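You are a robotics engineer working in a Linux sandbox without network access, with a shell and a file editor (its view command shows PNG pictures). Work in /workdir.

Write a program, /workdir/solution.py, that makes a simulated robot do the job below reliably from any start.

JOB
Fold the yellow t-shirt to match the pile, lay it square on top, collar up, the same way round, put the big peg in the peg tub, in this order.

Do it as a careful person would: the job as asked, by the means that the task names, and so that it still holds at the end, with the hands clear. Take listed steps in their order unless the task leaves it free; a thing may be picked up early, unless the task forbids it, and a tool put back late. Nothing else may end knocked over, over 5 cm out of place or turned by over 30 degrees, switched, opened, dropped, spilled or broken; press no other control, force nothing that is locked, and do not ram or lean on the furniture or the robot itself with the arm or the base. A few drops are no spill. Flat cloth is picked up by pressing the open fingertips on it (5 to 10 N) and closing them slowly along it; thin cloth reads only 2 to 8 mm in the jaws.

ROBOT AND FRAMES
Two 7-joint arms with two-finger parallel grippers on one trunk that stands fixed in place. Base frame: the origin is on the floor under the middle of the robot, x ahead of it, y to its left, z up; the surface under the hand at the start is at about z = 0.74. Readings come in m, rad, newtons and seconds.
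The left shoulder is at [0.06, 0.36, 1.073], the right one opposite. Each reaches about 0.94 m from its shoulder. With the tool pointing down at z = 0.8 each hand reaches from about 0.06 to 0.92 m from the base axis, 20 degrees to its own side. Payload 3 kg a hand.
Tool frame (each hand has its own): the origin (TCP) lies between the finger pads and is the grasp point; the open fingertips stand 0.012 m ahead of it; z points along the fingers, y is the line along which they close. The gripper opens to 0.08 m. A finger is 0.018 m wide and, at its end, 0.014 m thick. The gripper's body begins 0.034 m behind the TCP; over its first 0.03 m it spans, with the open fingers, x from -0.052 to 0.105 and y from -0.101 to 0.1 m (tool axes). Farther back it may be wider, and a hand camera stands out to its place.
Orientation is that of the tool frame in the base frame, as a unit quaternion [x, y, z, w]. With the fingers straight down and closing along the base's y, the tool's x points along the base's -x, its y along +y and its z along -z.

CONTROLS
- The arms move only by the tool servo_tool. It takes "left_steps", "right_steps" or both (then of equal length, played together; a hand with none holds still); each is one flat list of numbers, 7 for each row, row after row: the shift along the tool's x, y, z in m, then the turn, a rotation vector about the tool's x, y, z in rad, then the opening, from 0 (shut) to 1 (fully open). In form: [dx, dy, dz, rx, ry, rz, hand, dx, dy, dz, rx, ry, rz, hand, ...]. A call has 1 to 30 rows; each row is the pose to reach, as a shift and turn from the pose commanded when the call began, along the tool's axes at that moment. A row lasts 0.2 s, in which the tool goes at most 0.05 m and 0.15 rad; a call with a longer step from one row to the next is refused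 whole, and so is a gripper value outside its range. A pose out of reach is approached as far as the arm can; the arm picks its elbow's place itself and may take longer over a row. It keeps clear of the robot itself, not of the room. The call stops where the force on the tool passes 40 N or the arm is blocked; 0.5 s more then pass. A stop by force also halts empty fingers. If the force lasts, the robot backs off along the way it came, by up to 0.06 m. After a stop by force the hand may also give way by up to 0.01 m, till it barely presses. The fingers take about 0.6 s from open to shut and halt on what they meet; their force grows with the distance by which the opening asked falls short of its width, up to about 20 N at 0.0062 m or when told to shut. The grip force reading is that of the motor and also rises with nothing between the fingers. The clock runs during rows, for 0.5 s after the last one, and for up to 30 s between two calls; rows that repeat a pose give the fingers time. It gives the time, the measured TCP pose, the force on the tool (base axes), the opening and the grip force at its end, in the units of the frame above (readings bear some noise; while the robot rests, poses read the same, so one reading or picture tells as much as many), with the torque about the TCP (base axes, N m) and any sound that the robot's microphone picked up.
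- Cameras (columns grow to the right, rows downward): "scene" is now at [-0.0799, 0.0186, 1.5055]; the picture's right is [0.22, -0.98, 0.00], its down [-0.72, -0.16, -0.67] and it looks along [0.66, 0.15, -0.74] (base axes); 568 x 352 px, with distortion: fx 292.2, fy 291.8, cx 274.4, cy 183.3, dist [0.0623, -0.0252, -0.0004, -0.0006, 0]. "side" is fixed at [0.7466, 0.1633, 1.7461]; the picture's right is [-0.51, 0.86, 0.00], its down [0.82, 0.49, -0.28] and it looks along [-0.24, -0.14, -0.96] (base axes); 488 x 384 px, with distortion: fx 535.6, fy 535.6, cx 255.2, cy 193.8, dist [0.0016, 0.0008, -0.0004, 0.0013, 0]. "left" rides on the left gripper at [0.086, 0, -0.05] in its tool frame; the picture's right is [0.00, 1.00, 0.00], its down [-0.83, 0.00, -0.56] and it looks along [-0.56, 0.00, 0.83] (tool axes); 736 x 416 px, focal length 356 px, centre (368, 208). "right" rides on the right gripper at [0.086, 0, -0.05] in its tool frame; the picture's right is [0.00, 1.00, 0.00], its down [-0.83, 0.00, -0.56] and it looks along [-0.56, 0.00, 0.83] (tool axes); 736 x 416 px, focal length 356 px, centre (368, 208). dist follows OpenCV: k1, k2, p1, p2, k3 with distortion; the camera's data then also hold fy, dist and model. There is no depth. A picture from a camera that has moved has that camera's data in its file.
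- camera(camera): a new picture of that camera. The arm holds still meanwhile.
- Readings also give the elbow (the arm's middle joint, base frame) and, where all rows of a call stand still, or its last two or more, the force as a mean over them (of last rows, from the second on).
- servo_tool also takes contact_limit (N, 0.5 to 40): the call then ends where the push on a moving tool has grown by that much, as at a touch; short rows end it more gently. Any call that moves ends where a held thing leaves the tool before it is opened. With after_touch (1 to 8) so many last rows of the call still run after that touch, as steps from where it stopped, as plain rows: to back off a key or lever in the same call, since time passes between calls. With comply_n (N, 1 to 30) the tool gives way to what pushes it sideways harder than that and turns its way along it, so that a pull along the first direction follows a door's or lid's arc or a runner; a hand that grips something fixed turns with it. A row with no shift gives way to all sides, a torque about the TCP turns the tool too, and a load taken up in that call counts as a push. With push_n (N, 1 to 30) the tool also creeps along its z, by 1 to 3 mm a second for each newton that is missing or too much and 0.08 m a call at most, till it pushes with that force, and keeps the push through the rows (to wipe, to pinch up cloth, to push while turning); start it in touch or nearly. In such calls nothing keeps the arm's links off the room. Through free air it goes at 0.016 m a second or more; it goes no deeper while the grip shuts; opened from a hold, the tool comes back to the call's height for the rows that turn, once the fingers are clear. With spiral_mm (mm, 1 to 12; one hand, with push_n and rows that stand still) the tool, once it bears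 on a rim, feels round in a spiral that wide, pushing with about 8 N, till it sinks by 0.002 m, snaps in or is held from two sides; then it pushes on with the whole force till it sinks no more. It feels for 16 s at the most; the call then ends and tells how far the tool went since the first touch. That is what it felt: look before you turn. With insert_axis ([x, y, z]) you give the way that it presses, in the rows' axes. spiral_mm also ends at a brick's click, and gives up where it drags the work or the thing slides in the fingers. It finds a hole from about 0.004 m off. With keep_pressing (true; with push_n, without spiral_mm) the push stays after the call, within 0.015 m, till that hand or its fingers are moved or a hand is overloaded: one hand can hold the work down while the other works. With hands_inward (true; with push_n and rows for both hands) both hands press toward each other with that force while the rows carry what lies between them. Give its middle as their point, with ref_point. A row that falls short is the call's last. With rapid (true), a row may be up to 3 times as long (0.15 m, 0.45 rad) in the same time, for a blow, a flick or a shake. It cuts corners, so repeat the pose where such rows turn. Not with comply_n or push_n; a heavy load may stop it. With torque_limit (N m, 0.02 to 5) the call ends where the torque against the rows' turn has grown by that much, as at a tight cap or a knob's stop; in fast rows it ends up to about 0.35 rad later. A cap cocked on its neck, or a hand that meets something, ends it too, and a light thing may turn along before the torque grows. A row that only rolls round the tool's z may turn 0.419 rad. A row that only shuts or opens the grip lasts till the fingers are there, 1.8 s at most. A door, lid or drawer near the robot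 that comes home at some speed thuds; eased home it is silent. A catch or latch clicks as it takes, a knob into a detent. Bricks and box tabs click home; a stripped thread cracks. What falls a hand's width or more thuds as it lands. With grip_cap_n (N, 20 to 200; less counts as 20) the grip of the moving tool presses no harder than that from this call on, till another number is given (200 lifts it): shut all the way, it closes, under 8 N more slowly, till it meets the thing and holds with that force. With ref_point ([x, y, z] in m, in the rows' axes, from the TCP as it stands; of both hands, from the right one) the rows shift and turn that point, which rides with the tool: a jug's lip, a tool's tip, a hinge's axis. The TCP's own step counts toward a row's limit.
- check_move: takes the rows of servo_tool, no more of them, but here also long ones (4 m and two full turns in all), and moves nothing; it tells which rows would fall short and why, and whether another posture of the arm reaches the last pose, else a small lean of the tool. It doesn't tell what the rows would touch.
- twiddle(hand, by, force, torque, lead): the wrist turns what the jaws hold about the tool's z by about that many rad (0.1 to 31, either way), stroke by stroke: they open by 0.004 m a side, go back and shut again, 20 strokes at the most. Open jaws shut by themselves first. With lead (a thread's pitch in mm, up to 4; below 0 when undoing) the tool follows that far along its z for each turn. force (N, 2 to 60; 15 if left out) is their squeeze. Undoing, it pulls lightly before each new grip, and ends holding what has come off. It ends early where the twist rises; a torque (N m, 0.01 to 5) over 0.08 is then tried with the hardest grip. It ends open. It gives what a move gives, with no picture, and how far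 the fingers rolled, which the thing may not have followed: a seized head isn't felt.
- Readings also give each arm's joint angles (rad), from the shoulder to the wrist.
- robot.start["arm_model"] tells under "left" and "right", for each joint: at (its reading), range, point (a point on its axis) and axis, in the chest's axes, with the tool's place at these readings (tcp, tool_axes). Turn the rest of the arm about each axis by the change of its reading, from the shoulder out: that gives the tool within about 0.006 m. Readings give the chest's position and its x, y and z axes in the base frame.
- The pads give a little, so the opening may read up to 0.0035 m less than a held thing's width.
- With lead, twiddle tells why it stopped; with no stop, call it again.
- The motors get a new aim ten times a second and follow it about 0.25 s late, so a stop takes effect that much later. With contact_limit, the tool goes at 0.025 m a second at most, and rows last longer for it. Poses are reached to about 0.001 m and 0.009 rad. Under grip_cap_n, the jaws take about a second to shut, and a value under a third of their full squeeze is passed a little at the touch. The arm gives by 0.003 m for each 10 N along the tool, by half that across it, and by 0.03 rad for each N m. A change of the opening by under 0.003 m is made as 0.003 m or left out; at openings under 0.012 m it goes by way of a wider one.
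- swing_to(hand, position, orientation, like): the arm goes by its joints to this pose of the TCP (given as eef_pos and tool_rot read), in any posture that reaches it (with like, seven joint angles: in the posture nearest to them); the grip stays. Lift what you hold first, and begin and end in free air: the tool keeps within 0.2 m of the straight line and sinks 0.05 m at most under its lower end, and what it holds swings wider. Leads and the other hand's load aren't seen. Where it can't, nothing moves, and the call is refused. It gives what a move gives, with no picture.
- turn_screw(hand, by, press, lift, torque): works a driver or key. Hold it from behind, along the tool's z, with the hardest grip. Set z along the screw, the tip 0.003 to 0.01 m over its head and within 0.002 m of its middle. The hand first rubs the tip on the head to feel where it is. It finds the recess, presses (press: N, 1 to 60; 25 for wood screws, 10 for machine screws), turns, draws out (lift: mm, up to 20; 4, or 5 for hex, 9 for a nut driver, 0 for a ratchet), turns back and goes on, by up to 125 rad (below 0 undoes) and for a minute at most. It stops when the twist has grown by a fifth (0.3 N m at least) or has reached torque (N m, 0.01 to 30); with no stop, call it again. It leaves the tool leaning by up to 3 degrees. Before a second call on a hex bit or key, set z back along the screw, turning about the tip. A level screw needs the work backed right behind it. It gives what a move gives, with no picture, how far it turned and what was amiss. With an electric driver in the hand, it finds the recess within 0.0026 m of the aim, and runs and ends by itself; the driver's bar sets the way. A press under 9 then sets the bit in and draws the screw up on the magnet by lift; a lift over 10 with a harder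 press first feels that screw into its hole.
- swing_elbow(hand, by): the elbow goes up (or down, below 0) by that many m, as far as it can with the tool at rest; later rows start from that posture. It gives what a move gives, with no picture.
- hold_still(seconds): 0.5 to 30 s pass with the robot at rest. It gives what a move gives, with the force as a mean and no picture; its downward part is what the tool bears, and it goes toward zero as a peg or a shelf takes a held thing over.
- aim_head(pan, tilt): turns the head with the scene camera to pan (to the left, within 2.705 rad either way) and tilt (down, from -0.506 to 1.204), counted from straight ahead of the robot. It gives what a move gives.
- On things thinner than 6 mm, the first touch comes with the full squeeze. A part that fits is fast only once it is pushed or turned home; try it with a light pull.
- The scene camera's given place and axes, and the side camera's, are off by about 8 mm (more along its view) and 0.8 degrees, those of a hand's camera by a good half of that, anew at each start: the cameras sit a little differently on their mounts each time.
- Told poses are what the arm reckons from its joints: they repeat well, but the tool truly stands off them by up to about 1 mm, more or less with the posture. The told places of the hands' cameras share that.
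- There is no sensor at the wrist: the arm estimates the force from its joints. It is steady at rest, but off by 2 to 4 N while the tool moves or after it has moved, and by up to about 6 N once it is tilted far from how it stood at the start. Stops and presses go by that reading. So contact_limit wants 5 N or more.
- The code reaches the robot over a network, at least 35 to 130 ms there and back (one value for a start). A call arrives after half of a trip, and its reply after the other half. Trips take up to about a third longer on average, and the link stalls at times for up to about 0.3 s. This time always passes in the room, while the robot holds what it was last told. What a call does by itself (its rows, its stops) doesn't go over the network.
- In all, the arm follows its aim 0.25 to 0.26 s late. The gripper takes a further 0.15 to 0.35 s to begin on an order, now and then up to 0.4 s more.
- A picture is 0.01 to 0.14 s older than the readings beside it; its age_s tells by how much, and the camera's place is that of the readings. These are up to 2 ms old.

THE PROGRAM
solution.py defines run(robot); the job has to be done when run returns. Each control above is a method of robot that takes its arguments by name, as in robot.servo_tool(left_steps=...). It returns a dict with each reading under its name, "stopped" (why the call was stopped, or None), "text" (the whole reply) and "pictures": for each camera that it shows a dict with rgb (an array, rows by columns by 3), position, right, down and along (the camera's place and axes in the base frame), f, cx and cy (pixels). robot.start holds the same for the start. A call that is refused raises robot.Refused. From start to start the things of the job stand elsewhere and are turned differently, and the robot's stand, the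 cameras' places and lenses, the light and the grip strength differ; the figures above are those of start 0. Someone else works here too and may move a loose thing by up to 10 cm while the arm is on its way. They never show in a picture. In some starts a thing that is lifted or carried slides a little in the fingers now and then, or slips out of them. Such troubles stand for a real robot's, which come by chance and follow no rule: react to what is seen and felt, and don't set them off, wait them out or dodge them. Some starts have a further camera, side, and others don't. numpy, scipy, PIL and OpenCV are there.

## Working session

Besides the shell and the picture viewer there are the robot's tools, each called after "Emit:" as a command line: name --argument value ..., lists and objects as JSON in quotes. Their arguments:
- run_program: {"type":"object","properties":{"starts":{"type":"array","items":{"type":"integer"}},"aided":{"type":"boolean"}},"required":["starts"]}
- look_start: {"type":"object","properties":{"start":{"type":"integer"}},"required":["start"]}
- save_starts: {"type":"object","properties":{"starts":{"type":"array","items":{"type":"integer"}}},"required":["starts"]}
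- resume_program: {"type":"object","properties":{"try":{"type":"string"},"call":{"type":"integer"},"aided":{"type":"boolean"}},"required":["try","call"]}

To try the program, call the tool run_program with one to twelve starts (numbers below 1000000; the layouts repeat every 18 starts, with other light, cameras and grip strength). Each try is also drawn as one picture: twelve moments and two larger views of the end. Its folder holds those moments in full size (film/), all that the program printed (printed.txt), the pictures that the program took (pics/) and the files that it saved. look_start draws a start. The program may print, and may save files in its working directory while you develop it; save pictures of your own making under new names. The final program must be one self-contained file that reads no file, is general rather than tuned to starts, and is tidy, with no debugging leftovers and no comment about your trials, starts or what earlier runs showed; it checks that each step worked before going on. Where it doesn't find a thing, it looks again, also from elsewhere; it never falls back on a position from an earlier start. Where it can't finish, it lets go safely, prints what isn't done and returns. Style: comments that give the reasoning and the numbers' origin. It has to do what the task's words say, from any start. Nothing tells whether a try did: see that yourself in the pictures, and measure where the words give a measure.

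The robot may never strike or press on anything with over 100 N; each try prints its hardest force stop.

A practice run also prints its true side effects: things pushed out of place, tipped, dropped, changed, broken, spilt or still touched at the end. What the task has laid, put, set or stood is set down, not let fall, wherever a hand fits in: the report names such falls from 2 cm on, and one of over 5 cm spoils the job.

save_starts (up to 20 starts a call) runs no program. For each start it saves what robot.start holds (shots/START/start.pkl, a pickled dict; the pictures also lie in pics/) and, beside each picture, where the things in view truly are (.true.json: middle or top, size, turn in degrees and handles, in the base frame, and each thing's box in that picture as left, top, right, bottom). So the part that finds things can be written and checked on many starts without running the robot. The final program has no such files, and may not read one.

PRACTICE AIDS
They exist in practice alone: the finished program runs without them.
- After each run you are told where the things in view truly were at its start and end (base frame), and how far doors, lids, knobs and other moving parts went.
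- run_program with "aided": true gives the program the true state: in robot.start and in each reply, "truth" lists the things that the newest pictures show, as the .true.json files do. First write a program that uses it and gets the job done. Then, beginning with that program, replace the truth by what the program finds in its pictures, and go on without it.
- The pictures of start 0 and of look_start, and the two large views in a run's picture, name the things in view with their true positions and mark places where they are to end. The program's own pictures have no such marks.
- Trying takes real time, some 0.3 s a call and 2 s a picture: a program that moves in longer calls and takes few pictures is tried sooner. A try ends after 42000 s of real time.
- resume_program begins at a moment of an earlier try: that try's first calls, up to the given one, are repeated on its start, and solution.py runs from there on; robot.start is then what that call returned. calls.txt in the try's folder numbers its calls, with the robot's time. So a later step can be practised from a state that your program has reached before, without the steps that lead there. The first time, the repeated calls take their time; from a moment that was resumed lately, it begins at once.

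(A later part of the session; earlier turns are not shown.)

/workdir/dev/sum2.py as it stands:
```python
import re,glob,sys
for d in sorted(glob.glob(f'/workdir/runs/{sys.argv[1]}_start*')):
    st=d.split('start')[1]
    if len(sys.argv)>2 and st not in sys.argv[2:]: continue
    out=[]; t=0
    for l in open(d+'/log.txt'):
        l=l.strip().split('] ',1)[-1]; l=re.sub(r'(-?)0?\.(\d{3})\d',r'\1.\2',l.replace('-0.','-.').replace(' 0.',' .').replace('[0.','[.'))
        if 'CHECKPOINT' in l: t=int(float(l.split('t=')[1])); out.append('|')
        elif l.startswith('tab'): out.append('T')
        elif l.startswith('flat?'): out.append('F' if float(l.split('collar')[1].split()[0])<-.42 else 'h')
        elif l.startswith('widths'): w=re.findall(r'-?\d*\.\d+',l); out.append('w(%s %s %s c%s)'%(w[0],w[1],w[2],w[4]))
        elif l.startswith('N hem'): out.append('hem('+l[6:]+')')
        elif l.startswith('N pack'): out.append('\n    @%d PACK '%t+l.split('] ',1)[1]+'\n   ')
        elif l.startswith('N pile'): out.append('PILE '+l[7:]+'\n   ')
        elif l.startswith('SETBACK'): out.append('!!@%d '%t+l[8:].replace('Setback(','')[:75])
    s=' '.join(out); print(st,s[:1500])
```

```bash
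cd /workdir; sed -n 1,400p src/p3.py
```

```text
# ---------------------------------------------------------------- the job

LOOK_PITCH = 0.45       # leaning back by this, a hand's camera looks almost straight down
PEG_OPENING = 0.036     # 8 mm of play on either side of the peg
CLOSEST = 0.138         # the least spacing of the hands at which the wrists stay clear of each other
OUTWARD = {"left": -np.pi / 2, "right": np.pi / 2}      # cameras outside, so the hands can stand close


class Job:
    def __init__(self, robot):
        self.arms = Arms(robot)
        self.setbacks, self.trouble = 0, ""     # how many in a row, and the last one's reason
        self.pile = self.peg_home = None        # peg_home: where the peg in hand was taken
        self.start_over()

    def start_over(self):
        self.by_sleeves, self.hem_lays = False, 0   # how the shirt was last laid
        self.unopened = 0                           # lifts in a row at which it did not fall open
        self.folding = None                         # once folding has begun: where it should lie
        self.doubled = self.on_top = False          # the last fold is made; it has been laid on the pile

    def persist(self, step, tries):
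        """Repeats a step till it reports that it is done, letting go after each setback."""
        self.setbacks = 0
        for _ in range(tries):
            try:
                done, self.setbacks = step(), 0
            except (Setback, ValueError, self.arms.robot.Refused) as why:   # ValueError: an outline is missing
                note("SETBACK", repr(why), "" if isinstance(why, Setback) else __import__("traceback").format_exc()[-400:]) #DEV
                done, self.setbacks, self.trouble = False, self.setbacks + 1, str(why)
                self.let_go()
            if done or self.setbacks > 10:
                return done
        return False

    def elsewhere(self, size):
        """No shift at first, and after each setback one in a new direction, so that it is not repeated."""
        return size * heading(2.4 * self.setbacks) * (self.setbacks > 0)

    # ------------------------------------------------------------ looking

    def park(self, hand):
        """Out of the other hand's way and view."""
        place = np.array([0.42, SIDE[hand] * 0.45, 1.05])
        if np.linalg.norm(self.arms.pose(hand)[0] - place) > 0.02:
            self.arms.swing(hand, place, tool(0))

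    def view(self, hand, position, yaw=0.0):
        """A picture from above, with the jaws wide open so that they hide little."""
        out, z = position[:2] - SHOULDER[hand], position[2]
        reach = 0.62 + 0.8 * (1.2 - z)      # of a hand that leans back like this, by the arm's model
        position = at(SHOULDER[hand] + out * min(1, reach / np.linalg.norm(out)), z)
        self.arms.swing(hand, position, tool(yaw, -LOOK_PITCH * heading(yaw)))
        if self.arms.opening[hand] < WIDE:
            self.arms.work_jaws({hand: WIDE})
        return self.arms.picture(hand)

    def look(self, hand, xy, height=1.27):
        self.arms.rise(opening=WIDE)
        self.park(OTHER[hand])
        return self.view(hand, at(xy, height))

    def survey(self):
        """Three views by each hand give its camera's mount, the table's edges and the pile."""
        self.arms.rise()
        self.arms.mount, self.pile = {h: np.zeros(6) for h in HANDS}, None
        views, shift = {}, at(self.elsewhere(0.08), 0)
        for hand in HANDS:
            side = SIDE[hand]
            self.park(OTHER[hand])
            # Half a turn shows the camera's sideways errors, a shift its height and roll.
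            taken = [self.view(hand, shift + (0.56, side * 0.25, 1.22), -side * np.pi),
                     self.view(hand, shift + (0.58, side * 0.15, 1.20)),
                     self.view(hand, shift + (0.50, side * 0.30, 1.27))]
            self.arms.mount[hand] = mount_error(taken)
            views[hand] = [remounted(camera, self.arms.mount[hand]) for camera in taken]
        self.find_table([camera for hand in HANDS for camera in views[hand]])
        self.pile_face = TABLE_Z + 0.04     # a first guess: two folded shirts
        self.find_pile(views["right"][2])
        self.pile_face = self.height_of_top(views["right"][0], views["right"][2])
        self.pile_top = self.pile_face + 0.007      # the collar and the folds stand this much over the chest
        self.find_pile(views["right"][2])
        self.half = self.pile_width / 2     # the sides are folded this far from the shirt's middle
        return True

    def find_table(self, cameras):
        bare = np.any([is_table(as_map(camera, TABLE_Z)) for camera in cameras], axis=0)
        found = patches(morph(bare, cv2.MORPH_OPEN, 0.02), 0.3)
        if not found:
            raise Setback("the table is not in sight")
        # Medians over lines, because grey things beside the table may join its patch here and there.
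        x, y = np.where(found[0], GRID[..., 0], np.nan), np.where(found[0], GRID[..., 1], np.nan)
        columns, rows = found[0].sum(0) > 150, found[0].sum(1) > 400
        self.near = np.percentile(np.nanmin(x[:, columns], 0), 70)
        self.far = np.median(np.nanmax(x[:, columns], 0))
        self.right_end, self.left_end = np.median(np.nanmin(y[rows], 1)), np.median(np.nanmax(y[rows], 1))
        note("table", self.near, self.far, self.right_end, self.left_end) #DEV

    def over_table(self, margin):
        """The map's cells over the table, or within `margin` of it."""
        x, y = GRID[..., 0], GRID[..., 1]
        return ((x > self.near - margin) & (x < self.far + margin)
                & (y > self.right_end - margin) & (y < self.left_end + margin))

    def cloths(self, image):
        return patches(morph(is_yellow(image) & self.over_table(0.04), cv2.MORPH_OPEN, 0.004), 0.01)

    def find_pile(self, camera):
        """The pile is a yellow rectangle with a print: the truest one at first, later the one nearest its place."""
        image, found = as_map(camera, self.pile_face), []
        for cloth in self.cloths(image):
            frame, length, width = fit_box(cloth)
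            fill, emblem = area(cloth) / (length * width), print_middle(image, cloth)
            off = np.linalg.norm(frame.origin - self.pile.origin) if self.pile else 0
            if fill > 0.85 and length < 0.3 and emblem is not None and off < 0.15:
                found.append((off - 0.1 * fill, frame, length, width, emblem, GRID[cloth][:, 1].max()))
        if not found:
            raise Setback("the pile is not in sight")
        _, self.pile, self.pile_length, self.pile_width, self.pile_print, self.pile_edge = min(found, key=lambda f: f[0])
        note("pile", self.pile.origin, np.degrees(bearing(self.pile.along)), self.pile_length, self.pile_width, self.pile_face, "print", self.pile.local(self.pile_print)) #DEV

    def look_at_pile(self):
        return self.look("right", self.pile.origin + 0.04 * AHEAD + self.elsewhere(0.04), 1.2)

    def height_of_top(self, first, second):
        """The height at which two views of the pile's middle agree best."""
        u, v = self.pile.local(GRID)
        middle = GRID[(np.abs(u) < 0.08) & (np.abs(v) < 0.05)][None]

        def green(camera, z):
            pixel = to_pixel(camera, middle, z).astype(np.float32)
            return cv2.remap(camera["rgb"], pixel[..., 0], pixel[..., 1], cv2.INTER_LINEAR)[0, :, 1]

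        return max(TABLE_Z + np.arange(0.01, 0.12, 0.001),
                   key=lambda z: np.corrcoef(green(first, z), green(second, z))[0, 1])

    def on_pile(self, xy, margin):
        u, v = self.pile.local(xy)
        return (np.abs(u) < self.pile_length / 2 + margin) & (np.abs(v) < self.pile_width / 2 + margin)

    def loose_cloth(self, image):
        """The largest cloth beside the pile, or None."""
        image[self.on_pile(GRID, 0.012)] = 1
        # What is left of the pile here, by perspective, is a sliver; the shirt covers 0.03 m2 or more.
        return next((c for c in self.cloths(image) if area(morph(c, cv2.MORPH_OPEN, 0.025)) > 0.006), None)

    def see_shirt(self):
        """The map and the mask of the shirt, if the left hand finds it on its side of the table."""
        views = [((0.54, 0.22), 1.27, 0.005), ((0.50, 0.08), 1.22, 0.005), ((0.48, 0.42), 1.27, 0.005)]
        if self.doubled:    # from straight above, and for the height of a package's edges
            views.insert(0, ((0.63, self.folding.origin[1]), 1.15, 0.016))
        for xy, height, thickness in views:
            image = as_map(self.look("left", xy, height), TABLE_Z + thickness)
            cloth = self.loose_cloth(image)
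            if cloth is not None and GRID[cloth][:, 1].mean() > -0.05:
                return image, cloth
        return None

    # ------------------------------------------------------------ handling cloth

    def approach(self, spots, opening, surface):
        """Brings the open hands low over their spots. A swing may graze the other arm, so it ends well apart."""
        arms = self.arms
        hover = {h: at(xy, surface + 0.14) for h, (xy, _, _) in spots.items()}
        ways = {h: [(at(xy, surface + 0.045), rotation, opening)] for h, (xy, rotation, _) in spots.items()}
        if len(spots) == 2:
            left, right = spots["left"][0], spots["right"][0]
            if right[1] > max(0.15, left[1] - 0.08) and right[0] < left[0] - 0.15:
                # The right hand has to slip in under the left forearm, which stays high till then.
                hover = {"left": at(left, 0.95), "right": np.array([right[0], 0.0, 0.88])}
                ways["left"][:0] = [(None, None, opening), (None,)]
                ways["right"][:0] = [((right[0], 0.12, 0.80), None, opening), (at(right, 0.795),)]
            else:
                for hand in HANDS:
                    hover[hand][1] += SIDE[hand] * max(0.26 - np.linalg.norm(left - right), 0) / 2
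        for hand, (_, rotation, _) in spots.items():
            arms.swing(hand, hover[hand], rotation)
        arms.move(ways, 0.025)

    def pinch(self, spots, opening, surface=TABLE_Z):
        """Takes the cloth at spots = {hand: (xy, rotation, the way further into the cloth)}."""
        arms, self.peg_home = self.arms, None
        self.approach(spots, opening, surface)
        for deeper in (0, 0.005, 0.012):
            todo = {h: xy + deeper * inward for h, (xy, _, inward) in spots.items() if not arms.holds(h)}
            if deeper:
                arms.work_jaws(dict.fromkeys(todo, opening + deeper))
                arms.move({h: [(at(arms.pose(h)[0], surface + 0.035),), (at(xy, surface + 0.035),)] for h, xy in todo.items()})
            # Fingertips 1 mm over the surface press two layers with 5 N and four with 10 N.
            # The lowest corner of a leaning finger must not be driven into the table.
            fingers = hand_hull(opening + deeper)[1]
            heights = {h: surface + max(FINGERTIP + 0.001, -spots[h][1].apply(fingers)[:, 2].min() - 0.0005) for h in todo}
            # The hands first feel their way to 7 mm above that, as the cloth may be thick.
            if arms.move({h: [(at(xy, heights[h] + 0.007),)] for h, xy in todo.items()}, contact_limit=12):
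                heights = {h: max(arms.pose(h)[0][2] - 0.004, heights[h]) for h in todo}
            arms.work_jaws(dict.fromkeys(todo, 0), heights=heights, grip_cap_n=20)
            # A weak grip may only need more time. On a thick bunch the jaws stall, and a second bite firms it.
            for again in (False, True):
                weak = [h for h in todo if arms.holds(h) and arms.now[h + "_gripper_force"] < 12]
                if weak and again:
                    note("second bite", weak) #DEV
                    arms.work_jaws({h: arms.gap(h) + 0.006 for h in weak}, count=2)
                if weak:
                    arms.work_jaws(dict.fromkeys(weak, 0))
            # A poor bite shows on lifting by 1 cm, which leaves the cloth where it is.
            arms.move({h: [(at(arms.pose(h)[0], heights[h] + 0.012),)] * 2 for h in todo})
            if all(arms.holds(h) for h in spots):
                return
        raise Setback("the fingers did not catch the cloth")

    def release(self, hands, onward=np.zeros(2)):
        """Opens a little and leaves slantwise, which tips the pinched edge over that way."""
        arms = self.arms
        arms.work_jaws(dict.fromkeys(hands, 0.024), count=3)
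        arms.move({h: [(arms.pose(h)[0] + at(0.008 * k * onward, 0.02 * k * k),) for k in (0.5, 1, 1.5)]
                   for h in hands})

    def side_by_side(self, stations, spacing, yaw=0.0):
        """Ways for both hands, `spacing` apart across yaw, through stations (xy, z) of their middle."""
        ways = {}
        for hand in HANDS:
            outward = SIDE[hand] * across(heading(yaw))
            ways[hand] = []
            for xy, z in stations:
                place, lean = at(xy + spacing / 2 * outward, z), np.zeros(2)
                if spacing < 0.2:
                    # The wrists lean apart; not the right one on the table, as its camera may be over the pile.
                    # In the air they also stay 0.42 m ahead, so that the left arm clears the trunk.
                    apart = 0.2 if hand == "left" else np.interp(z, (0.76, 0.768, 0.805), (0, 0.07, 0.2))
                    lean = -apart * outward - np.interp(z, (0.82, 0.94), (0, 1)) * max(0.42 - xy[0], 0) / 0.21 * AHEAD
                ways[hand].append((place, tool_at(hand, place, yaw + OUTWARD[hand], lean=lean)))
        return ways

    def pinch_side_by_side(self, frame, u, v, spacing, opening, inward, surface=TABLE_Z):
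        """Both hands pinch level with each other, closing along the frame. Gives their u after it."""
        ways = self.side_by_side([(frame.place(u, v), surface + FINGERTIP)], spacing, bearing(frame.along))
        self.pinch({h: (way[0][0][:2], way[0][1], inward * frame.along) for h, way in ways.items()}, opening, surface)
        return frame.local(np.mean([self.arms.pose(h)[0][:2] for h in HANDS], axis=0))[0]

    def put_down(self, hands):
        """Takes what hangs from these hands to the free part of the table and lowers it till they are down."""
        arms = self.arms
        self.start_over()
        for hand in set(HANDS) - set(hands):
            arms.move({hand: [(at(arms.pose(hand)[0], max(arms.pose(hand)[0][2], 0.92)), None, WIDE)]})
            self.park(hand)
        middle = np.mean([arms.pose(h)[0] for h in hands], axis=0)
        x, y = max(self.near + 0.2, 0.5), self.lane()[1]
        stations = [at(middle, max(middle[2], 0.9)), (x, y, 0.86)]
        if middle[1] < self.pile_edge + 0.12:
            # To clear the pile: from one hand the shirt hangs 0.5 m at most, a package from both half of that.
            high = 1.28 if len(hands) == 1 else 1.08
            stations[:1] = [at(middle, max(middle[2], 1.0)), (x, middle[1], high), (x, self.pile_edge + 0.12, high)]
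        arms.move({h: [(arms.pose(h)[0] - middle + place, tool_at(h, place, OUTWARD[h]) if len(hands) == 1 else None)
                       for place in stations] for h in hands})
        arms.move({h: [(at(arms.pose(h)[0], TABLE_Z + 0.03),)] for h in hands}, contact_limit=8)

    def let_go(self):
        """After a setback: what is still in hand is lowered onto the table, not dropped."""
        arms = self.arms
        held = [h for h in HANDS if arms.holds(h)]
        with suppress(Setback):
            if held and self.peg_home:
                self.carry_peg(held[0], *self.peg_home, self.pile_top + SHIRT_THICKNESS)
                self.set_down(held[0], self.peg_home[0])
            elif held and max(arms.pose(h)[0][2] for h in held) > TABLE_Z + 0.05:
                self.put_down(held)
        with suppress(Setback):
            arms.work_jaws({h: max(arms.opening[h], 0.035) for h in HANDS})
            arms.rise()

    # ------------------------------------------------------------ spreading the shirt

    def lane(self):
        """Where the flat shirt is to lie: the x of its collar's tips and the y of its middle.

        The left hand needs 0.32 m from its shoulder, and the right sleeve reaches 0.25 m toward the pile.
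        """
        return max(self.near + 0.012, 0.34), max(self.pile_edge + 0.27, 0.19)

    def draw_out(self, cloth, corner, inward):
        """The left hand lifts the shirt by a corner and lays it in a line; the right takes the far end.

        Gives the span at which to hold it, or None if it had to be put down again.
        """
        arms, middle = self.arms, GRID[cloth].mean(0)
        spot = corner + 0.006 * inward      # a small bite: a deeper one catches the layers above as well
        self.pinch({"left": (spot, tool_at("left", spot, easy_yaw("left", spot, bearing(inward)), True), inward)}, 0.024)
        x = np.clip(middle[0], self.near + 0.22, max(0.54, self.near + 0.22))
        y = max(self.pile_edge + 0.07, -0.04)
        # The shirt hangs 0.5 m at most. Sinking at 45 degrees lays it down without piling it up.
        arms.carry({"left": [(at(spot, 0.95),), ((x, y, 1.31), tool(OUTWARD["left"])), ((x, y + 0.08, 1.23),),
                             ((x, y + 0.30, 1.03),), ((x, y + 0.46, 0.86),)]})
        arms.swing("right", (x, y - 0.04, 1.02), tool(OUTWARD["right"], -0.15 * LEFT))
        image = as_map(arms.picture("right"), TABLE_Z + 0.008)
        image[self.on_pile(GRID, 0.012)] = 1
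        lines = [c for c in self.cloths(image) if GRID[c][:, 1].max() > y + 0.2]
        if not lines:
            raise Setback("the end of the shirt is not in sight")
        line, edge = lines[0], outline(lines[0])
        if edge[:, 1].min() > y + 0.14:
            # It has not fallen open. With this corner laid out clear of the rest, the next bite is a clean one.
            arms.carry({"left": [((x, y + 0.55, 0.765),)]})
            self.release(["left"])
            return None
        end = line & (GRID[..., 1] < edge[:, 1].min() + 0.1)
        # The other sleeve is a tab too narrow for a 0.13 m disc. It lies on the collar's
        # side of the line, which is the far one unless the near one has the clearly larger tab.
        tabs, beyond = end & ~morph(line, cv2.MORPH_OPEN, 0.065), GRID[..., 0] > GRID[end][:, 0].mean()
        side = -1 if area(tabs & ~beyond) > 1.7 * area(tabs & beyond) else 1
        tip = edge[np.argmax(edge @ [0.5 * side, -1])]
        spot = spot_within(line, tip, 0.015)
        note("tab", side, area(tabs & ~beyond), area(tabs & beyond), tip, spot) #DEV
        self.pinch({"right": (spot, tool_at("right", spot, OUTWARD["right"]), LEFT)}, 0.04)
        return min(SLEEVE_SPAN, np.linalg.norm(arms.pose("left")[0] - arms.pose("right")[0]) + 0.03)

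    def lay_by_sleeves(self, span):
        """Hung from both sleeves the body falls flat; laid toward the robot it leaves the hem in the open."""
        x, y = max(self.near + 0.05, 0.39), self.lane()[1]
        self.arms.carry(self.side_by_side([((x + 0.24, y), 1.0), ((x + 0.34, y), 1.13), ((x + 0.28, y), 1.07),
                                           ((x + 0.08, y), 0.83), ((x, y), 0.765)], span))
        self.release(HANDS)

    def lay_by_hem(self, cloth, hem, width):
        """Hung from the hem the shoulders fall open too; laid away from the robot it is flat."""
        corners = [spot_within(cloth, hem.place(-0.014, s * (width / 2 - 0.016)), 0.01) for s in (1, -1)]
        corners.sort(key=lambda xy: -xy[1])
        inward = unit(corners[1] - corners[0])
        self.pinch({hand: (xy, tool_at(hand, xy, bearing(SIDE[hand] * inward)), -hem.along)
                    for hand, xy in zip(HANDS, corners)}, 0.034)
        x, y = self.lane()
        # The collar lands 0.04 m early, with the hands going forward, so that its tips are dragged out flat.
        self.arms.carry(self.side_by_side([((x + 0.24, y), 0.97), ((x, y), 1.21), ((x - 0.08, y), 1.21),
                                           ((x - 0.03, y), 1.17), ((x + 0.10, y), 1.06), ((x + 0.34, y), 0.83),
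                                           ((x + 0.42, y), 0.768)], np.linalg.norm(corners[0] - corners[1])))
        self.release(HANDS, AHEAD)

    def lies_flat(self, cloth, hem, width):
        if hem.along[0] < 0.95 or width < 0.95 * BODY_WIDTH:
            return False
        tips, middle, misfit = find_collar(cloth, hem)
        note("flat?", hem.origin, np.degrees(bearing(hem.along)), width, "collar", tips, middle, misfit) #DEV
        return -tips > SHIRT_LENGTH - 0.015 and abs(middle) < 0.02 and misfit < 0.0055

    def lay_by_apex(self, cloth):
        """If one hand had a corner of the hem, the free sleeve is now the apex of a triangle, on that
        hand's side. That hand takes the apex, the other its sleeve again."""
        corners = {h: farthest_corner(cloth, SIDE[h] * LEFT - 0.5 * AHEAD, 0) for h in HANDS}
        apex = farthest_corner(cloth, AHEAD, 0.5)
        corners[min(HANDS, key=lambda h: abs(corners[h][0][1] - apex[0][1]))] = apex
        spots = {h: spot_within(cloth, xy, 0.012) for h, (xy, _) in corners.items()}
        self.pinch({h: (xy, tool_at(h, xy, easy_yaw(h, xy, bearing(corners[h][1])), True), corners[h][1])
                    for h, xy in spots.items()}, 0.034)
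        self.lay_by_sleeves(min(SLEEVE_SPAN, np.linalg.norm(spots["left"] - spots["right"]) + 0.06))

    def spread_further(self, image, cloth):
        """One step toward a flat shirt, or the first fold if it is flat."""
        hem, width = find_hem(cloth) or (None, 0)
        flat = hem is not None and self.lies_flat(cloth, hem, width)
        # Shoulders that are still turned back show some of the print though the shirt lies face down.
        face_up = hem is not None and area(find_print(image, cloth) & (flat | (hem.local(GRID)[0] > -0.28))) > 0.0002
        by_sleeves, self.by_sleeves = self.by_sleeves, False
        back_up = hem is not None and not face_up and self.setbacks < 3
        if back_up and flat:
            self.fold_right(cloth, hem)
        elif back_up and hem.along[0] > 0.6 and self.hem_lays < 3:
            self.hem_lays += 1
            self.lay_by_hem(cloth, hem, width)
        elif by_sleeves and not hem:
            self.lay_by_apex(cloth)
        else:
            # What sticks out farthest is a sleeve or a corner of the hem. Face up, the hands have to
            # change sleeves. If a corner has failed twice, the end that hung lowest is the next to try.
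            toward = 0.15 * LEFT
            if face_up:
                toward = -hem.left - 0.3 * hem.along
            elif self.unopened and self.unopened % 2 == 0:
                toward = -0.6 * LEFT
            radius = np.linalg.norm(GRID - SHOULDER["left"], axis=-1)
            in_reach = cloth & self.over_table(-0.005) & (radius > 0.27) & (radius < 0.83)
            span = self.draw_out(cloth, *farthest_corner(in_reach, toward + self.elsewhere(0.6)))
            self.hem_lays, self.unopened = 0, 0 if span else self.unopened + 1
            if span:
                self.lay_by_sleeves(span)
                self.by_sleeves = True

    # ------------------------------------------------------------ folding

    def fold_side(self, cloth, frame, side, line, slide=0.0):
        """Turns one side over along v = line, the left hand at the hem and the right at the sleeve.

        With `slide` the hands first draw the whole shirt that far outward.
        """
        arms, out, yaw = self.arms, side * frame.left, bearing(frame.along)
        # On the left side the right wrist has to pass under the left forearm, which is higher nearer the robot.
        leans = {"left": np.zeros(2), "right": 0.22 * frame.along * (side > 0)}
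        # Closing across the edge takes a narrow ridge and leaves no lump. The sleeve is taken
        # by its end, or it would stay behind and stick out of the fold.
```

```bash
cd /workdir; sed -n 400,790p src/p3.py; cat src/dbg.py; cat dev/ed.py
```

```text
        # by its end, or it would stay behind and stick out of the fold.
        spots = {h: frame.place(u, side_edge(cloth, frame, u, side) - side * 0.012)
                 for h, u in (("left", -0.022), ("right", -0.335))}
        self.pinch({h: (xy, tool_at(h, xy, yaw, True, leans[h]), -out) for h, xy in spots.items()}, 0.028)

        def arc(hand, height, duck):
            start = arms.pose(hand)[0][:2]
            # The inner finger has drawn the shirt 0.012 m outward, and the fold forms halfway along the travel.
            radius = side * (frame.local(start)[1] - line) - 0.012
            if slide:       # drawn along, the shirt lags behind the hands
                radius += 0.007 if hand == "left" else 0.001
            elif hand == "right":       # the sleeve's weight tows the fold inward
                radius -= 0.005
            hinge, stations, first = start + (slide - radius) * out, [], 0.35
            if slide and self.on_pile(start + slide * out, 0.03):
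                high = self.pile_top + FINGERTIP + 0.011        # the fingers pass over the pile
                stations = [(start + 0.01 * out, high - 0.01, 0), (start + (slide - 0.012) * out, high, 0)]
                first = 1.3
            elif slide:     # the gripper's body just clears the pile and the tub
                stations, first = [(start + 0.01 * out, 0.768, 0), (start + (slide - 0.003) * out, 0.768, 0)], 0.6
            for t in np.linspace(first, np.pi, 8):
                slack = 1 - 0.1 * abs(np.sin(2 * t))
                stations.append((hinge + slack * radius * np.cos(t) * out,
                                 TABLE_Z + 0.014 + slack * min(radius, height) * np.sin(t) + 0.008 * t / np.pi,
                                 duck * np.sin(t) if hand == "right" else 0))
            return [(at(xy, z), Rotation.from_rotvec([roll, 0, 0]) * tool_at(hand, xy, yaw, True, leans[hand]))
                    for xy, z, roll in stations]

        choices = [{h: arc(h, *shape) for h in HANDS} for shape in ((0.08, 0), (0.07, 0.3), (0.05, 0.4))]
        arms.carry(next((ways for ways in choices if arms.can_move(ways)), choices[-1]), 0.03)
        self.release(HANDS, -out)

    def fold_right(self, cloth, hem):
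        tips, collar, _ = find_collar(cloth, hem)
        frame = Frame(hem.origin, hem.origin - hem.place(tips, collar))
        # The right hand reaches the left sleeve only with the shirt's middle at y = 0.12 or less, and less farther ahead.
        goal = min(np.clip(self.pile_edge + 0.17, 0.09, 0.12), 0.51 - frame.origin[0] / 2)
        slide = max(frame.place(-0.3, 0)[1] - goal, 0.03)
        self.folding = Frame(frame.place(0, -slide), frame.along)
        self.fold_side(cloth, frame, -1, -self.half, slide)

    def fold_further(self, cloth):
        """The next fold. False if the last one has not come out as it should."""
        right, left = (folded_edge(cloth, self.folding, side) for side in (-1, 1))
        if right is None:
            return False
        frame = Frame(right.place(0, self.half), right.along)
        widths = np.array([side_edge(cloth, frame, u, 1) + self.half for u in (-0.03, -0.2, -0.38)])
        tips, collar, misfit = find_collar(cloth, frame)
        note("widths", widths, "collar", tips, collar, misfit, "yaw", np.degrees(bearing(frame.along))) #DEV
        if -tips < SHIRT_LENGTH - 0.02:
            return False
        if np.all(np.abs(widths[:2] - self.half - BODY_WIDTH / 2) < 0.025):
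            # An error of the first fold is shared between the width and the collar's place.
            self.fold_side(cloth, frame, 1, self.half + np.clip(collar, -0.005, 0.005))
            return True
        if left is None or np.abs(widths - self.pile_width).max() > 0.024:
            return False
        self.fold_across(cloth, Frame((left.origin + right.origin) / 2, left.along + right.along))
        return True

    def see_hem_below(self, frame, width):
        """While the shoulders are in the air: the hem's left and right end, expected level with the frame's origin."""
        images = [as_map(self.arms.picture(hand), TABLE_Z + 0.008) for hand in HANDS]
        u, v = frame.local(GRID)
        # The cloth that hangs from the hands hides the table in one view or the other, and all but the hem's last 0.03 m.
        yellow = np.any([is_yellow(image) for image in images], 0) & ~np.any([is_table(image) for image in images], 0)
        yellow &= (np.abs(u) < 0.06) & (np.abs(v) < 0.16)
        for end in patches(yellow & (u > end_edge(yellow, frame, 0, 1) - 0.028), 0.002)[:1]:
            right, left = np.percentile(frame.local(GRID[end])[1], [1, 99])
            note("N hem", left - right - width, (left + right) / 2, [end_edge(end, frame, v, 1) for v in (left - 0.025, right + 0.025)]) #DEV
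            if abs(left - right - width) < 0.025:
                return np.array([frame.place(end_edge(end, frame, v, 1), v) for v in (left - 0.025, right + 0.025)])
        return np.array([frame.place(0, side * (width / 2 - 0.025)) for side in (1, -1)])

    def fold_across(self, cloth, frame):
        """Carries the shoulders over onto the hem, which brings the chest to the top and the collar ahead."""
        arms, opening = self.arms, 0.032
        tips = find_collar(cloth, frame)[0]
        left, right = (side_edge(cloth, frame, tips + 0.045, side) for side in (1, -1))
        v, spacing = (left + right) / 2, max(left - right - 0.038, CLOSEST)
        u = np.mean([end_edge(cloth, frame, v + s * spacing / 2) for s in (1, -1)]) + 0.019
        u = self.pinch_side_by_side(frame, u, v, spacing, opening, 1)
        # The collar's tips end ahead of the fingers by what these have gathered, less 0.012 m for its curl.
        # With them 0.028 m beyond the hem, the package is as long as the pile and hides the hem.
        beyond = 0.028 - (u + opening / 2 - tips - 0.012)
        # The strip is first drawn back till its hem is in easy reach; lifting draws it 0.012 m more.
        drawn = min(0.73 - frame.origin[0], 0)
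        start, hem = frame.place(u + drawn, v), frame.place(drawn - 0.012, 0)

        def arc(end, eighths):
            stations = []
            for t in np.array(eighths) * np.pi / 8:
                radius = (end - start) / 2 * (1 - 0.15 * abs(np.sin(2 * t)))
                stations.append(((start + end) / 2 - radius * np.cos(t),
                                 0.76 + 0.01 * t / np.pi + 0.9 * np.linalg.norm(radius) * np.sin(t)))
            return stations

        stations = [(frame.place(u - 0.01, v), 0.768), (start, 0.768)] + arc(hem + beyond * frame.along, range(1, 6))
        arms.carry(self.side_by_side(stations, spacing + 0.004, bearing(frame.along)), 0.03)
        # The lower half may have swung round meanwhile, so the landing is aimed at where it now lies.
        width = side_edge(cloth, frame, -0.03, 1) - side_edge(cloth, frame, -0.03, -1)
        self.hem_ends = self.see_hem_below(Frame(hem, frame.along), width)
        hem = self.hem_ends.mean(0)
        along = unit(hem - start + v * frame.left)
        arms.carry(self.side_by_side(arc(hem + beyond * along, range(6, 9)), spacing + 0.004, bearing(along)), 0.03)
        self.folding, self.doubled = Frame(hem, along), True
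        self.release(HANDS, along)

    # ------------------------------------------------------------ onto the pile

    def neat_package(self, image, cloth):
        """Whether the folded shirt has the pile's size, is square, and shows its chest and collar."""
        frame, length, width = fit_square(cloth, self.folding.along)
        emblem, fill = print_middle(image, cloth), area(cloth) / (length * width)
        note("N pack", frame.origin, np.degrees(bearing(frame.along)), length, width, fill, "print", emblem is not None and frame.local(emblem), "collar", find_collar(cloth, Frame(frame.origin, -frame.along))) #DEV
        if emblem is None:
            return False
        # The emblem lies 0.13 m behind the collar's tips; a collar that is turned back makes that 0.105 m.
        u, v = frame.local(emblem)
        return (-0.008 < length - self.pile_length < 0.03 and -0.012 < width - self.pile_width < 0.028
                and fill > 0.88 and length / 2 - u > 0.113 and abs(v) < 0.022)

    def pile_covered(self, camera):
        """Whether the pile has grown, judged from this picture of it and a second one. A folded shirt adds 0.02 m."""
        second = self.view("right", at(self.pile.origin + (0.04, -0.14), 1.2))
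        note("N top", self.height_of_top(camera, second) - self.pile_face) #DEV
        return self.height_of_top(camera, second) > self.pile_face + 0.007

    def neat_pile(self):
        """Whether the shirt is on the pile with nothing sticking out, and its emblem over the one below."""
        camera = self.look_at_pile()
        image = as_map(camera, self.pile_top + 0.01)
        for cloth in self.cloths(image):
            emblem = print_middle(image, cloth)
            if (cloth & self.on_pile(GRID, 0)).any() and emblem is not None:
                u, v = self.pile.local(outline(cloth))
                near, far = -u.min() - self.pile_length / 2, u.max() - self.pile_length / 2
                right, left = -v.min() - self.pile_width / 2, v.max() - self.pile_width / 2
                ahead, aside = np.subtract(self.pile.local(emblem), self.pile.local(self.pile_print))
                note("N pile", near, far, right, left, "print", ahead, aside) #DEV
                # The pile's rounded rim reaches 0.004 m beyond its outline from above. A hem that the fingers
                # have missed bulges out at the near edge. A loose fold takes the emblem 0.015 m ahead.
                return (near < 0.008 and far < 0.02 and max(left, right) < 0.018 and left + right < 0.026
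                        and abs(ahead - 0.015) < 0.022 and abs(aside) < 0.02 and self.pile_covered(camera))
        return False

    def stack(self, cloth):
        """Pinches all layers at the package's open end and lays it on the pile."""
        frame, length, width = fit_square(cloth, self.folding.along)
        self.find_pile(self.look_at_pile())
        # The hem lies hidden under the shoulders, where it was last seen. The far fingers start
        # 0.006 m beyond it and scoop 0.018 m of it into the grip.
        us, vs = frame.local(self.hem_ends)
        opening = 0.048 + min(abs(us[0] - us[1]), 0.016)
        u = np.clip(us.mean() - 0.018, length / 2 - 0.06, length / 2 - 0.03)
        v, spacing = np.clip(vs.mean(), -0.008, 0.008), max(vs[0] - vs[1], CLOSEST)
        note("N grip", us - length / 2, vs, u - length / 2, opening) #DEV
        u = self.pinch_side_by_side(frame, u, v, spacing, opening, -1)
        self.carry_to_pile(frame, u, v, u + length / 2, spacing)
        self.on_top = True
        self.release(HANDS, self.pile.along)

    def carry_to_pile(self, frame, u, v, hang, spacing):
        """Lifts the package, pinched at (u, v), till it hangs; lands its fold on the pile's near edge and tips it over."""
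        arms, pile, top = self.arms, self.pile, self.pile_top
        high = top + hang + 0.05
        arms.carry(self.side_by_side([(frame.place(u - 0.02, v), 0.84), (frame.place(u - 0.07, v), 0.75 + hang),
                                      (frame.place(u - 0.07, v), high)], spacing, bearing(frame.along)), 0.03)
        peek(self) #DEV
        # The fold is drawn 0.008 m ahead as the package goes down. The wait of 0.8 s ends its swinging.
        land, yaw = u - hang - 0.008, bearing(pile.along)
        arms.carry(self.side_by_side([(pile.place(land + 0.12, v), high)] + [(pile.place(land, v), high)] * 5,
                                     spacing, yaw), 0.03)
        stations = []
        for t in np.linspace(0, np.pi / 2, 7):
            slack = 1 - 0.1 * np.sin(2 * t)     # inside the circle, so that the hands do not tow the fold
            stations.append((pile.place(land + hang * np.sin(t) * slack, v),
                             top + 0.025 + (hang - 0.025) * np.cos(t) * slack))
        arms.carry(self.side_by_side(stations, spacing, yaw), 0.025)

    def fetch(self):
        """Brings a shirt that lies on the pile, or beside it out of the left hand's reach, back to the free table."""
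        camera = self.look_at_pile()
        loose = self.loose_cloth(as_map(camera, TABLE_Z + 0.01))
        if (loose is None or self.setbacks % 2 == 0) and self.pile_covered(camera):
            xy, surface = self.pile.origin, self.pile_top       # in the middle, clear of the hard collar below
        elif loose is not None:
            xy, surface = spot_within(loose, GRID[loose].mean(0), 0.015), TABLE_Z
        else:
            self.start_over()
            raise Setback("the shirt is not in sight")
        self.pinch({"right": (xy, tool_at("right", xy, OUTWARD["right"]), -self.pile.along)}, 0.03, surface)
        self.put_down(["right"])
        self.release(["right"])
        self.find_pile(self.look_at_pile())

    def shirt_step(self):
        """Looks at the shirt and takes it one step further. True once it lies neatly on the pile."""
        if self.on_top and self.neat_pile():
            return True
        seen = None if self.on_top else self.see_shirt()
        checkpoint(self, "step") #DEV
        if seen is None:
            self.trouble = "the shirt did not come to lie neatly"
            self.fetch()
        elif self.doubled and self.neat_package(*seen):
            self.stack(seen[1])
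        elif self.doubled or not (self.folding and self.fold_further(seen[1])):
            self.folding, self.doubled, self.trouble = None, False, "the shirt did not come to lie flat"
            self.spread_further(*seen)
        return False

    # ------------------------------------------------------------ the peg

    def see_peg_and_tub(self):
        """Looks from above, and from further places till both are found."""
        self.peg = self.tub = None
        for hand, xy in (("right", (0.62, -0.24)), ("right", (0.58, -0.42)), ("right", (0.62, -0.05)),
                         ("left", (0.60, 0.20))):
            camera = self.look(hand, xy, 1.22)
            self.peg = self.peg or find_peg(camera, self.over_table(0))
            self.tub = find_tub(camera, self.over_table(0.02)) if self.tub is None else self.tub
            if self.peg and self.tub is not None:
                note("peg", self.peg.origin, np.degrees(bearing(self.peg.along)), "tub", self.tub) #DEV
                return
        raise Setback("the peg is not in sight" if self.peg is None else "the tub is not in sight")

    def peg_in_tub(self):
        return np.linalg.norm(self.peg.origin - self.tub) < TUB_RADIUS - 0.015

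    def clear_pose(self, hand, xy, yaws, stack_top, floor=TABLE_Z):
        """The most upright pose with the fingers round a peg at xy and the hand clear of pile and tub, or None."""
        body, fingers = hand_hull(PEG_OPENING)
        out, options = xy - SHOULDER[hand], []
        for yaw in yaws:
            awkward = abs(wrist_turn(hand, xy, yaw)) > WRIST_RANGE
            for lean in [np.zeros(2)] + [size * heading(yaw + k * np.pi / 8)
                                         for size in (0.1, 0.2, 0.3, 0.45, 0.6) for k in range(16)]:
                rotation = tool(yaw, lean)
                roll = abs(rotation.as_matrix()[2, 1])      # both fingers have to get down beside the peg
                if roll > 0.22 or np.linalg.norm(out) > 0.795 + 0.17 * lean @ unit(out):
                    continue
                # The fingertips stay 5 mm over the floor, their lowest corner 1 mm.
                position = at(xy, floor + max(FINGERTIP + 0.005, 0.001 - rotation.apply(fingers)[:, 2].min()))
                points = position + rotation.apply(body if floor > TABLE_Z else np.vstack([body, fingers]))
                by_tub = np.linalg.norm(points[:, :2] - self.tub, axis=1) < TUB_RADIUS + 0.012
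                under = np.where(self.on_pile(points[:, :2], 0.025), stack_top, np.where(by_tub, TUB_RIM, 0))
                room = min((points[:, 2] - under).min(), points[:len(body), 2].min() - TABLE_Z - 0.01)
                if room > 0:
                    cost = np.linalg.norm(lean) + 2 * roll + 0.3 * awkward - 40 * min(room, 0.006)
                    options.append((cost, position, rotation))
        for _, position, rotation in sorted(options, key=lambda option: option[0])[:8]:
            if self.arms.posture(hand, position, rotation)[1] < 0.002:
                return position, rotation
        return None

    def grip_pose(self, hand, stack_top):
        yaw = bearing(self.peg.along)
        return self.clear_pose(hand, self.peg.origin, (yaw, yaw + np.pi), stack_top)

    def take_peg(self, hand, stack_top):
        """Grips the peg. It is looked at again from close by, as it may have been moved meanwhile."""
        arms, self.peg_home = self.arms, None
        for attempt in range(4):
            pose = self.grip_pose(hand, stack_top)
            if pose is None:
                raise Setback("there is no room for the hand at the peg")
            position, rotation = pose
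            if attempt == 0:
                arms.rise()
                self.park(OTHER[hand])
            if attempt == 0 or (arms.pose(hand)[1].inv() * rotation).magnitude() > 1:
                arms.rise()
                arms.swing(hand, at(position, 0.90), rotation)
            arms.move({hand: [(at(position, 0.85), rotation, 0.05)]})
            aimed, self.peg = self.peg, find_peg(arms.picture(hand), self.over_table(0))
            if self.peg is None:
                raise Setback("the peg is no longer where it was")
            note("peg close", self.peg.origin, np.degrees(bearing(self.peg.along))) #DEV
            if np.linalg.norm(self.peg.origin - aimed.origin) < 0.008 and abs(self.peg.along @ aimed.along) > 0.99:
                break
        else:
            raise Setback("the peg does not lie still")
        position = at(self.peg.origin, position[2])
        arms.move({hand: [(at(position, max(position[2] + 0.045, stack_top - 0.02)), None, PEG_OPENING)]}, 0.025)
        arms.move({hand: [(position,)]}, contact_limit=6)
        if arms.pose(hand)[0][2] > position[2] + 0.006:
            raise Setback("the hand met something on its way to the peg")
        arms.work_jaws({hand: 0}, count=7, grip_cap_n=20)
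        if not 0.008 < arms.gap(hand) < 0.028:
            raise Setback("the fingers missed the peg")
        self.peg_home = position, rotation

    def set_down(self, hand, position):
        """Lowers the held peg till it stands, and leaves straight up with the jaws just open enough."""
        arms = self.arms
        if not arms.move({hand: [(position + [0, 0, 0.012],)]}, contact_limit=6):
            arms.move({hand: [(position - [0, 0, 0.002],)]}, 0.002, contact_limit=6)    # hard meets hard: slowly
        if arms.pose(hand)[0][2] > position[2] + 0.015:
            raise Setback("the peg met something on its way down")
        arms.work_jaws({hand: arms.gap(hand) + 0.014})
        arms.rise()

    def carry_peg(self, hand, position, rotation, stack_top):
        """Takes the peg to above a pose, no higher than its way asks for, as it may slip.

        The hand travels upright, and turns through the middle of the wrist's range.
        """
        start, turned = self.arms.pose(hand)
        path = np.linspace(start[:2], position[:2], 30)
        by_tub = np.linalg.norm(path - self.tub, axis=1).min() < TUB_RADIUS + 0.05
        # The peg reaches 0.04 m to the sides and 0.02 m down; the gripper's body is 0.034 m up.
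        high = max(stack_top + (0.035 if self.on_pile(path, 0.05).any() else -0.01), TUB_RIM + 0.045 * by_tub)
        turns = np.linspace(wrist_turn(hand, start, yaw_of(turned)), wrist_turn(hand, position, yaw_of(rotation)), 4)
        places = np.linspace(at(start, high), at(position, high), 4)
        way = [(place, tool_at(hand, place, resting_yaw(hand, place) + turn)) for place, turn in zip(places, turns)]
        self.arms.carry({hand: [(places[0],)] + way + [(places[-1], rotation)]}, 0.03)

    def pose_for_peg(self, hand, xy, stack_top, floor=TABLE_Z):
        """A pose in which to set the held peg down at xy, with as little turning as may be; or None."""
        start, turned = self.arms.pose(hand)
        held = wrist_turn(hand, start, yaw_of(turned))
        turns = sorted(np.arange(-2.1, 2.2, 0.3), key=lambda turn: abs(turn - held))
        return self.clear_pose(hand, xy, resting_yaw(hand, xy) + np.array(turns), stack_top, floor)

    def peg_aside(self, hand, stack_top):
        """Moves the peg to the nearest place out of the shirt's way where the hand will get at it later."""
        places = GRID[::10, ::10][self.over_table(-0.07)[::10, ::10]]
        places = places[(places[:, 1] < -0.1) & ~self.on_pile(places, 0.13)
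                        & (np.linalg.norm(places - self.tub, axis=1) > TUB_RADIUS + 0.1)
                        & (np.linalg.norm(places - SHOULDER["right"], axis=1) < 0.74)
                        & (np.linalg.norm(places - SHOULDER[hand], axis=1) < 0.8)]
        places = sorted(places, key=lambda xy: np.linalg.norm(xy - self.peg.origin))
        self.take_peg(hand, stack_top)
        poses = (self.pose_for_peg(hand, xy, self.pile_top + SHIRT_THICKNESS) for xy in places[:20])
        goal = next(filter(None, poses), self.arms.pose(hand))
        note("aside to", goal[0]) #DEV
        self.carry_peg(hand, *goal, stack_top)
        self.set_down(hand, goal[0])

    def clear_peg(self):
        """True if the peg will neither lie under the shirt nor be shut in by the finished pile; else moves it."""
        self.see_peg_and_tub()
        in_lane = self.peg.origin[1] + PEG_LENGTH / 2 * abs(self.peg.along[1]) > -0.03
        if self.peg_in_tub() or not in_lane and self.grip_pose("right", self.pile_top + SHIRT_THICKNESS):
            return True
        self.peg_aside("right" if self.grip_pose("right", self.pile_top) else "left", self.pile_top)
        return False

    def peg_to_tub(self):
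        stack_top = self.pile_top + SHIRT_THICKNESS
        self.see_peg_and_tub()
        if self.peg_in_tub():
            return True
        if not self.grip_pose("right", stack_top):
            self.peg_aside("left", stack_top)
            return False
        self.take_peg("right", stack_top)
        for _ in range(3):
            goal = self.pose_for_peg("right", self.tub, stack_top, TUB_FLOOR)
            if goal is None:
                raise Setback("there is no room for the hand at the tub")
            self.carry_peg("right", *goal, stack_top)
            # The tub may have been moved while the hand was on its way.
            aimed, self.tub = self.tub, find_tub(self.arms.picture("right"), self.over_table(0.02))
            note("tub close", self.tub if self.tub is not None else None) #DEV
            if self.tub is None or np.linalg.norm(self.tub - aimed) < 0.01:
                break
        self.set_down("right", goal[0])
        return False


def run(robot):
    job = Job(robot)
    if not job.persist(job.survey, 4):
        print(f"Not done: the shirt is not folded and the peg is not in the tub, as {job.trouble}.")
        return
    job.persist(job.clear_peg, 4)       # a peg that is not found now may show once the shirt is moved
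    # The shirt takes seven steps if all goes well; this leaves room to begin anew several times.
    if not job.persist(job.shirt_step, 120):
        print(f"Not done: the shirt is not folded on the pile and the peg is not in the tub, as {job.trouble}.")
    elif not job.persist(job.peg_to_tub, 8):
        print(f"Not done: the peg is not in the tub, as {job.trouble or 'it did not stay there'}.")


import os, time, pickle
T0=time.time(); LOG=open('log.txt','a'); START=int(os.getcwd().split('start')[-1].split('_')[0])
def _f(a):
    if isinstance(a,(float,np.floating)): return '%.4f'%a
    if isinstance(a,(tuple,list,np.ndarray)): return '['+' '.join(_f(x) for x in a)+']'
    return str(a)
def note(*a): print('[%4.0f]'%(time.time()-T0),*[_f(x) for x in a],file=LOG,flush=True)
def tell_state(arms,tag='move'):
    L=arms.now
    note(' ',tag,'t=%.1f'%L['time_s'],*['%s %s F%s o%.1f g%.0f q%s|'%(h[0],np.round(L[h+'_eef_pos'],3),np.round(L[h+'_force']).astype(int),1000*L[h+'_opening'],L[h+'_gripper_force'],np.round(L[h+'_joint angles'],1)[[0,1,2,4]]) for h in HANDS],(L.get('stopped') or '')[:90],*[l[:150] for l in L['text'].split('\n') if 'short' in l or 'sound' in l or 'thud' in l])
def tell_truth(o):
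    for t in o.get('truth') or []:
        if t['name']=='yellow t-shirt': note('TRUTH',str([t['own_corners'],t['neck'],t['lies_open'],t.get('top_z'),'C',t['corners']]).replace(', ',' ').replace('0.','.'))
        if t['name'] in ('big peg','peg tub') and 'centre' in t and PEGT: note('   T',t['name'],t['centre'],t['yaw'],t['tilt'])
PEGT=False
def peek(job,cam='scene'): tell_truth(job.arms.robot.camera(camera=cam))
def checkpoint(job,tag):
    note('CHECKPOINT',tag,'t=%.1f'%job.arms.now['time_s'])
    d={k:v for k,v in job.__dict__.items() if k!='arms'}; d={k:((v.origin,v.along) if isinstance(v,Frame) else v) for k,v in d.items()}
    pickle.dump((d,job.arms.mount,job.arms.model),open('state.pkl','wb'))
def restore(robot,run):
    d,mount,model=pickle.load(open(f'/workdir/runs/{run}/state.pkl','rb')); robot.start['arm_model']=model
    job=Job(robot); job.__dict__.update(d); job.__dict__.update({k:Frame(*v) for k,v in d.items() if isinstance(v,tuple)}); job.arms.mount=mount
    for h in HANDS:
        if robot.start[h+'_gripper_force']>4: job.arms.opening[h]=0
    return job
_run=run
def run(robot):
    import traceback
    try: _run(robot)
    except Exception: note('SETBACK CRASH',traceback.format_exc()[-600:])
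def sub(path, a, b, n=1):
    s=open(path).read(); assert s.count(a)>=1,(path,a[:60]); assert n==0 or s.count(a)==n,(path,a[:60],s.count(a)); open(path,'w').write(s.replace(a,b))
def between(path, a, b, new):
    s=open(path).read(); i=s.index(a); j=s.index(b,i) if b else len(s); open(path,'w').write(s[:i]+new+s[j:])
P1,P2,P3='/workdir/src/p1.py','/workdir/src/p2.py','/workdir/src/p3.py'
```

```bash
cd /workdir; python3 dev/sum2.py 039 2>&1 | cut -c1-220 | head -70; ls runs | tail -15; cat dev/fin2.py
```

```text
612 T | T | h | F | w(.245 .246 .260 c-.001) | w(.179 .171 .164 c-.001) hem(.004 .003 [.012 .007]) | 
    @229 PACK -1.684 .218 .175 .938 print [-.014 -.003] collar [-.109 -.007 .001]
    PILE -.003 -.002 -.001 -.004 print .022 -.008
   
613 T | T | | h | F | w(.251 .250 .279 c-.007) !!@172 'a move was stopped: stopped in row 2 (right hand): the held thing left the | w(.247 .250 .277 c-.003) | w(.181 .181 .181 c-.001) hem(.004 -.003 [-.002 .004]) | 
    @296 PACK -.000 .218 .182 .941 print [-.018 .000] collar [-.108 .011 .001]
    PILE -.001 .005 -.002 .008 print .018 -.004
   
614 T | T | h | F | w(.248 .250 .259 c-.001) | w(.183 .192 .186 c.001) hem(.002 .001 [.008 .005]) | 
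    @210 PACK -4.635 .218 .191 .935 print [-.019 -.001] collar [-.109 .001 .001]
    PILE -.000 .000 .007 .004 print .019 -.008
   
615 T | T | h | F | w(.250 .251 .273 c-.009) | w(.172 .173 .170 c-.007) hem(.002 .007 [.002 .008]) | 
    @219 PACK -2.095 .218 .175 .938 print [-.016 .000] collar [-.109 .005 .001]
    PILE -.002 .006 .002 -.002 print .019 -.003
   
617 T | T | h | F | w(.241 .245 .259 c-.007) | w(.177 .171 .167 c-.001) hem(.004 .006 [.008 .008]) | 
    @228 PACK -1.909 .222 .176 .917 print [-.017 -.001] collar [-.109 -.013 .004]
    PILE -.003 -.002 .000 -.000 print .014 -.007
   
619 T | T | | T | | h | F | w(.251 .248 .262 c-.009) | w(.180 .174 .169 c-.007) hem(-.000 .008 [.005 .006]) | 
    @337 PACK 5.194 .216 .194 .893 print [-.018 .001] collar [-.110 -.003 .002]
    PILE -.003 .009 .003 .001 print .023 -.005
   
621 T | T | h | F | w(.258 .258 .275 c-.001) | w(.194 .193 .188 c-.001) hem(.007 -.000 [.008 .005]) | 
    @243 PACK -1.397 .209 .208 .892 print [-.023 .002] collar [-.110 -.003 .003]
    PILE -.003 .006 .007 .015 print .016 .007
   
623 T | T | h | F | w(.255 .255 .265 c.001) | w(.178 .173 .166 c-.001) hem(.007 .011 [.006 .010]) | 
    @224 PACK -.000 .224 .178 .937 print [-.015 .006] collar [-.111 -.015 .001]
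    PILE .001 .004 -.002 .006 print .018 .009
   
625 T | T | h | F | w(.247 .256 .268 c.013) | w(.189 .189 .184 c.017) hem(-.004 .011 [.006 .003]) | 
    @239 PACK -1.145 .217 .198 .916 print [-.019 .004] collar [-.111 -.015 .002]
    PILE -.004 .004 .006 .012 print .017 .005
   
627 T | T | h | F | w(.248 .250 .265 c-.003) | w(.184 .182 .184 c-.001) hem(.003 .005 [.008 .013]) | 
    @298 PACK .000 .210 .194 .938 print [-.021 -.004] collar [-.108 .009 .002]
    PILE -.004 -.004 -.000 .008 print .013 -.002
   
038_start616
038_start618
038_start620
038_start622
038_start624
039_start612
039_start613
039_start614
039_start615
039_start617
039_start619
039_start621
039_start623
039_start625
039_start627
exec(open('/workdir/dev/lib2.py').read())
# every package on the table, and the pile after it (python3 fin2.py RUN [first] [starts])
ims=[]; first='first' in sys.argv; only=[a for a in sys.argv[2:] if a.isdigit()]
for d in sorted(glob.glob(f'/workdir/runs/{sys.argv[1]}_start*')):
    d=os.path.basename(d); st=d.split('start')[1]
    if only and st not in only: continue
    T=things(int(st))['folded yellow t-shirt']; p=T['c']; TP=timed_pics(d); packs=[]
    for l in open(f'/workdir/runs/{d}/log.txt'):
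        if 'CHECKPOINT' in l: t=float(l.split('t=')[1])
        if ' t=' in l: now=float(l.split(' t=')[1].split()[0])
        if 'N pack' in l: packs.append([t,[float(x) for x in l.split('N pack [')[1].split(']')[0].split()],None])
        if 'N pile' in l and packs and packs[-1][2] is None: packs[-1][2]=now
    if 'last' in sys.argv: packs=packs[-1:]
    for tp,q,tl in packs[:1 if first else 9]:
        im=hi(load(min(TP,key=lambda f:abs(f[0]-tp))[1]),q[0]-.14,q[0]+.14,q[1]-.14,q[1]+.14,0.001,0.756).copy(); cv2.putText(im,st+' @%d'%tp,(3,16),0,0.55,(255,0,0),2); ims.append(im)
        if tl is None: ims.append(im*0); continue
        im=hi(load(min(TP,key=lambda f:abs(f[0]-tl))[1]),p[0]-0.14,p[0]+0.14,p[1]-0.14,p[1]+0.14,0.001,0.792).copy()
        fr=Frame(p[:2],heading(np.radians(T['yaw']+90)))
        cv2.polylines(im,[np.array([((p[:2]+0.14-fr.place(a*.1145,b*.0945))/0.001)[::-1] for a,b in((1,1),(1,-1),(-1,-1),(-1,1))]).astype(int)],True,(255,255,255),1)
        ims.append(im)
save('a',mont(ims,6,240,240))
```

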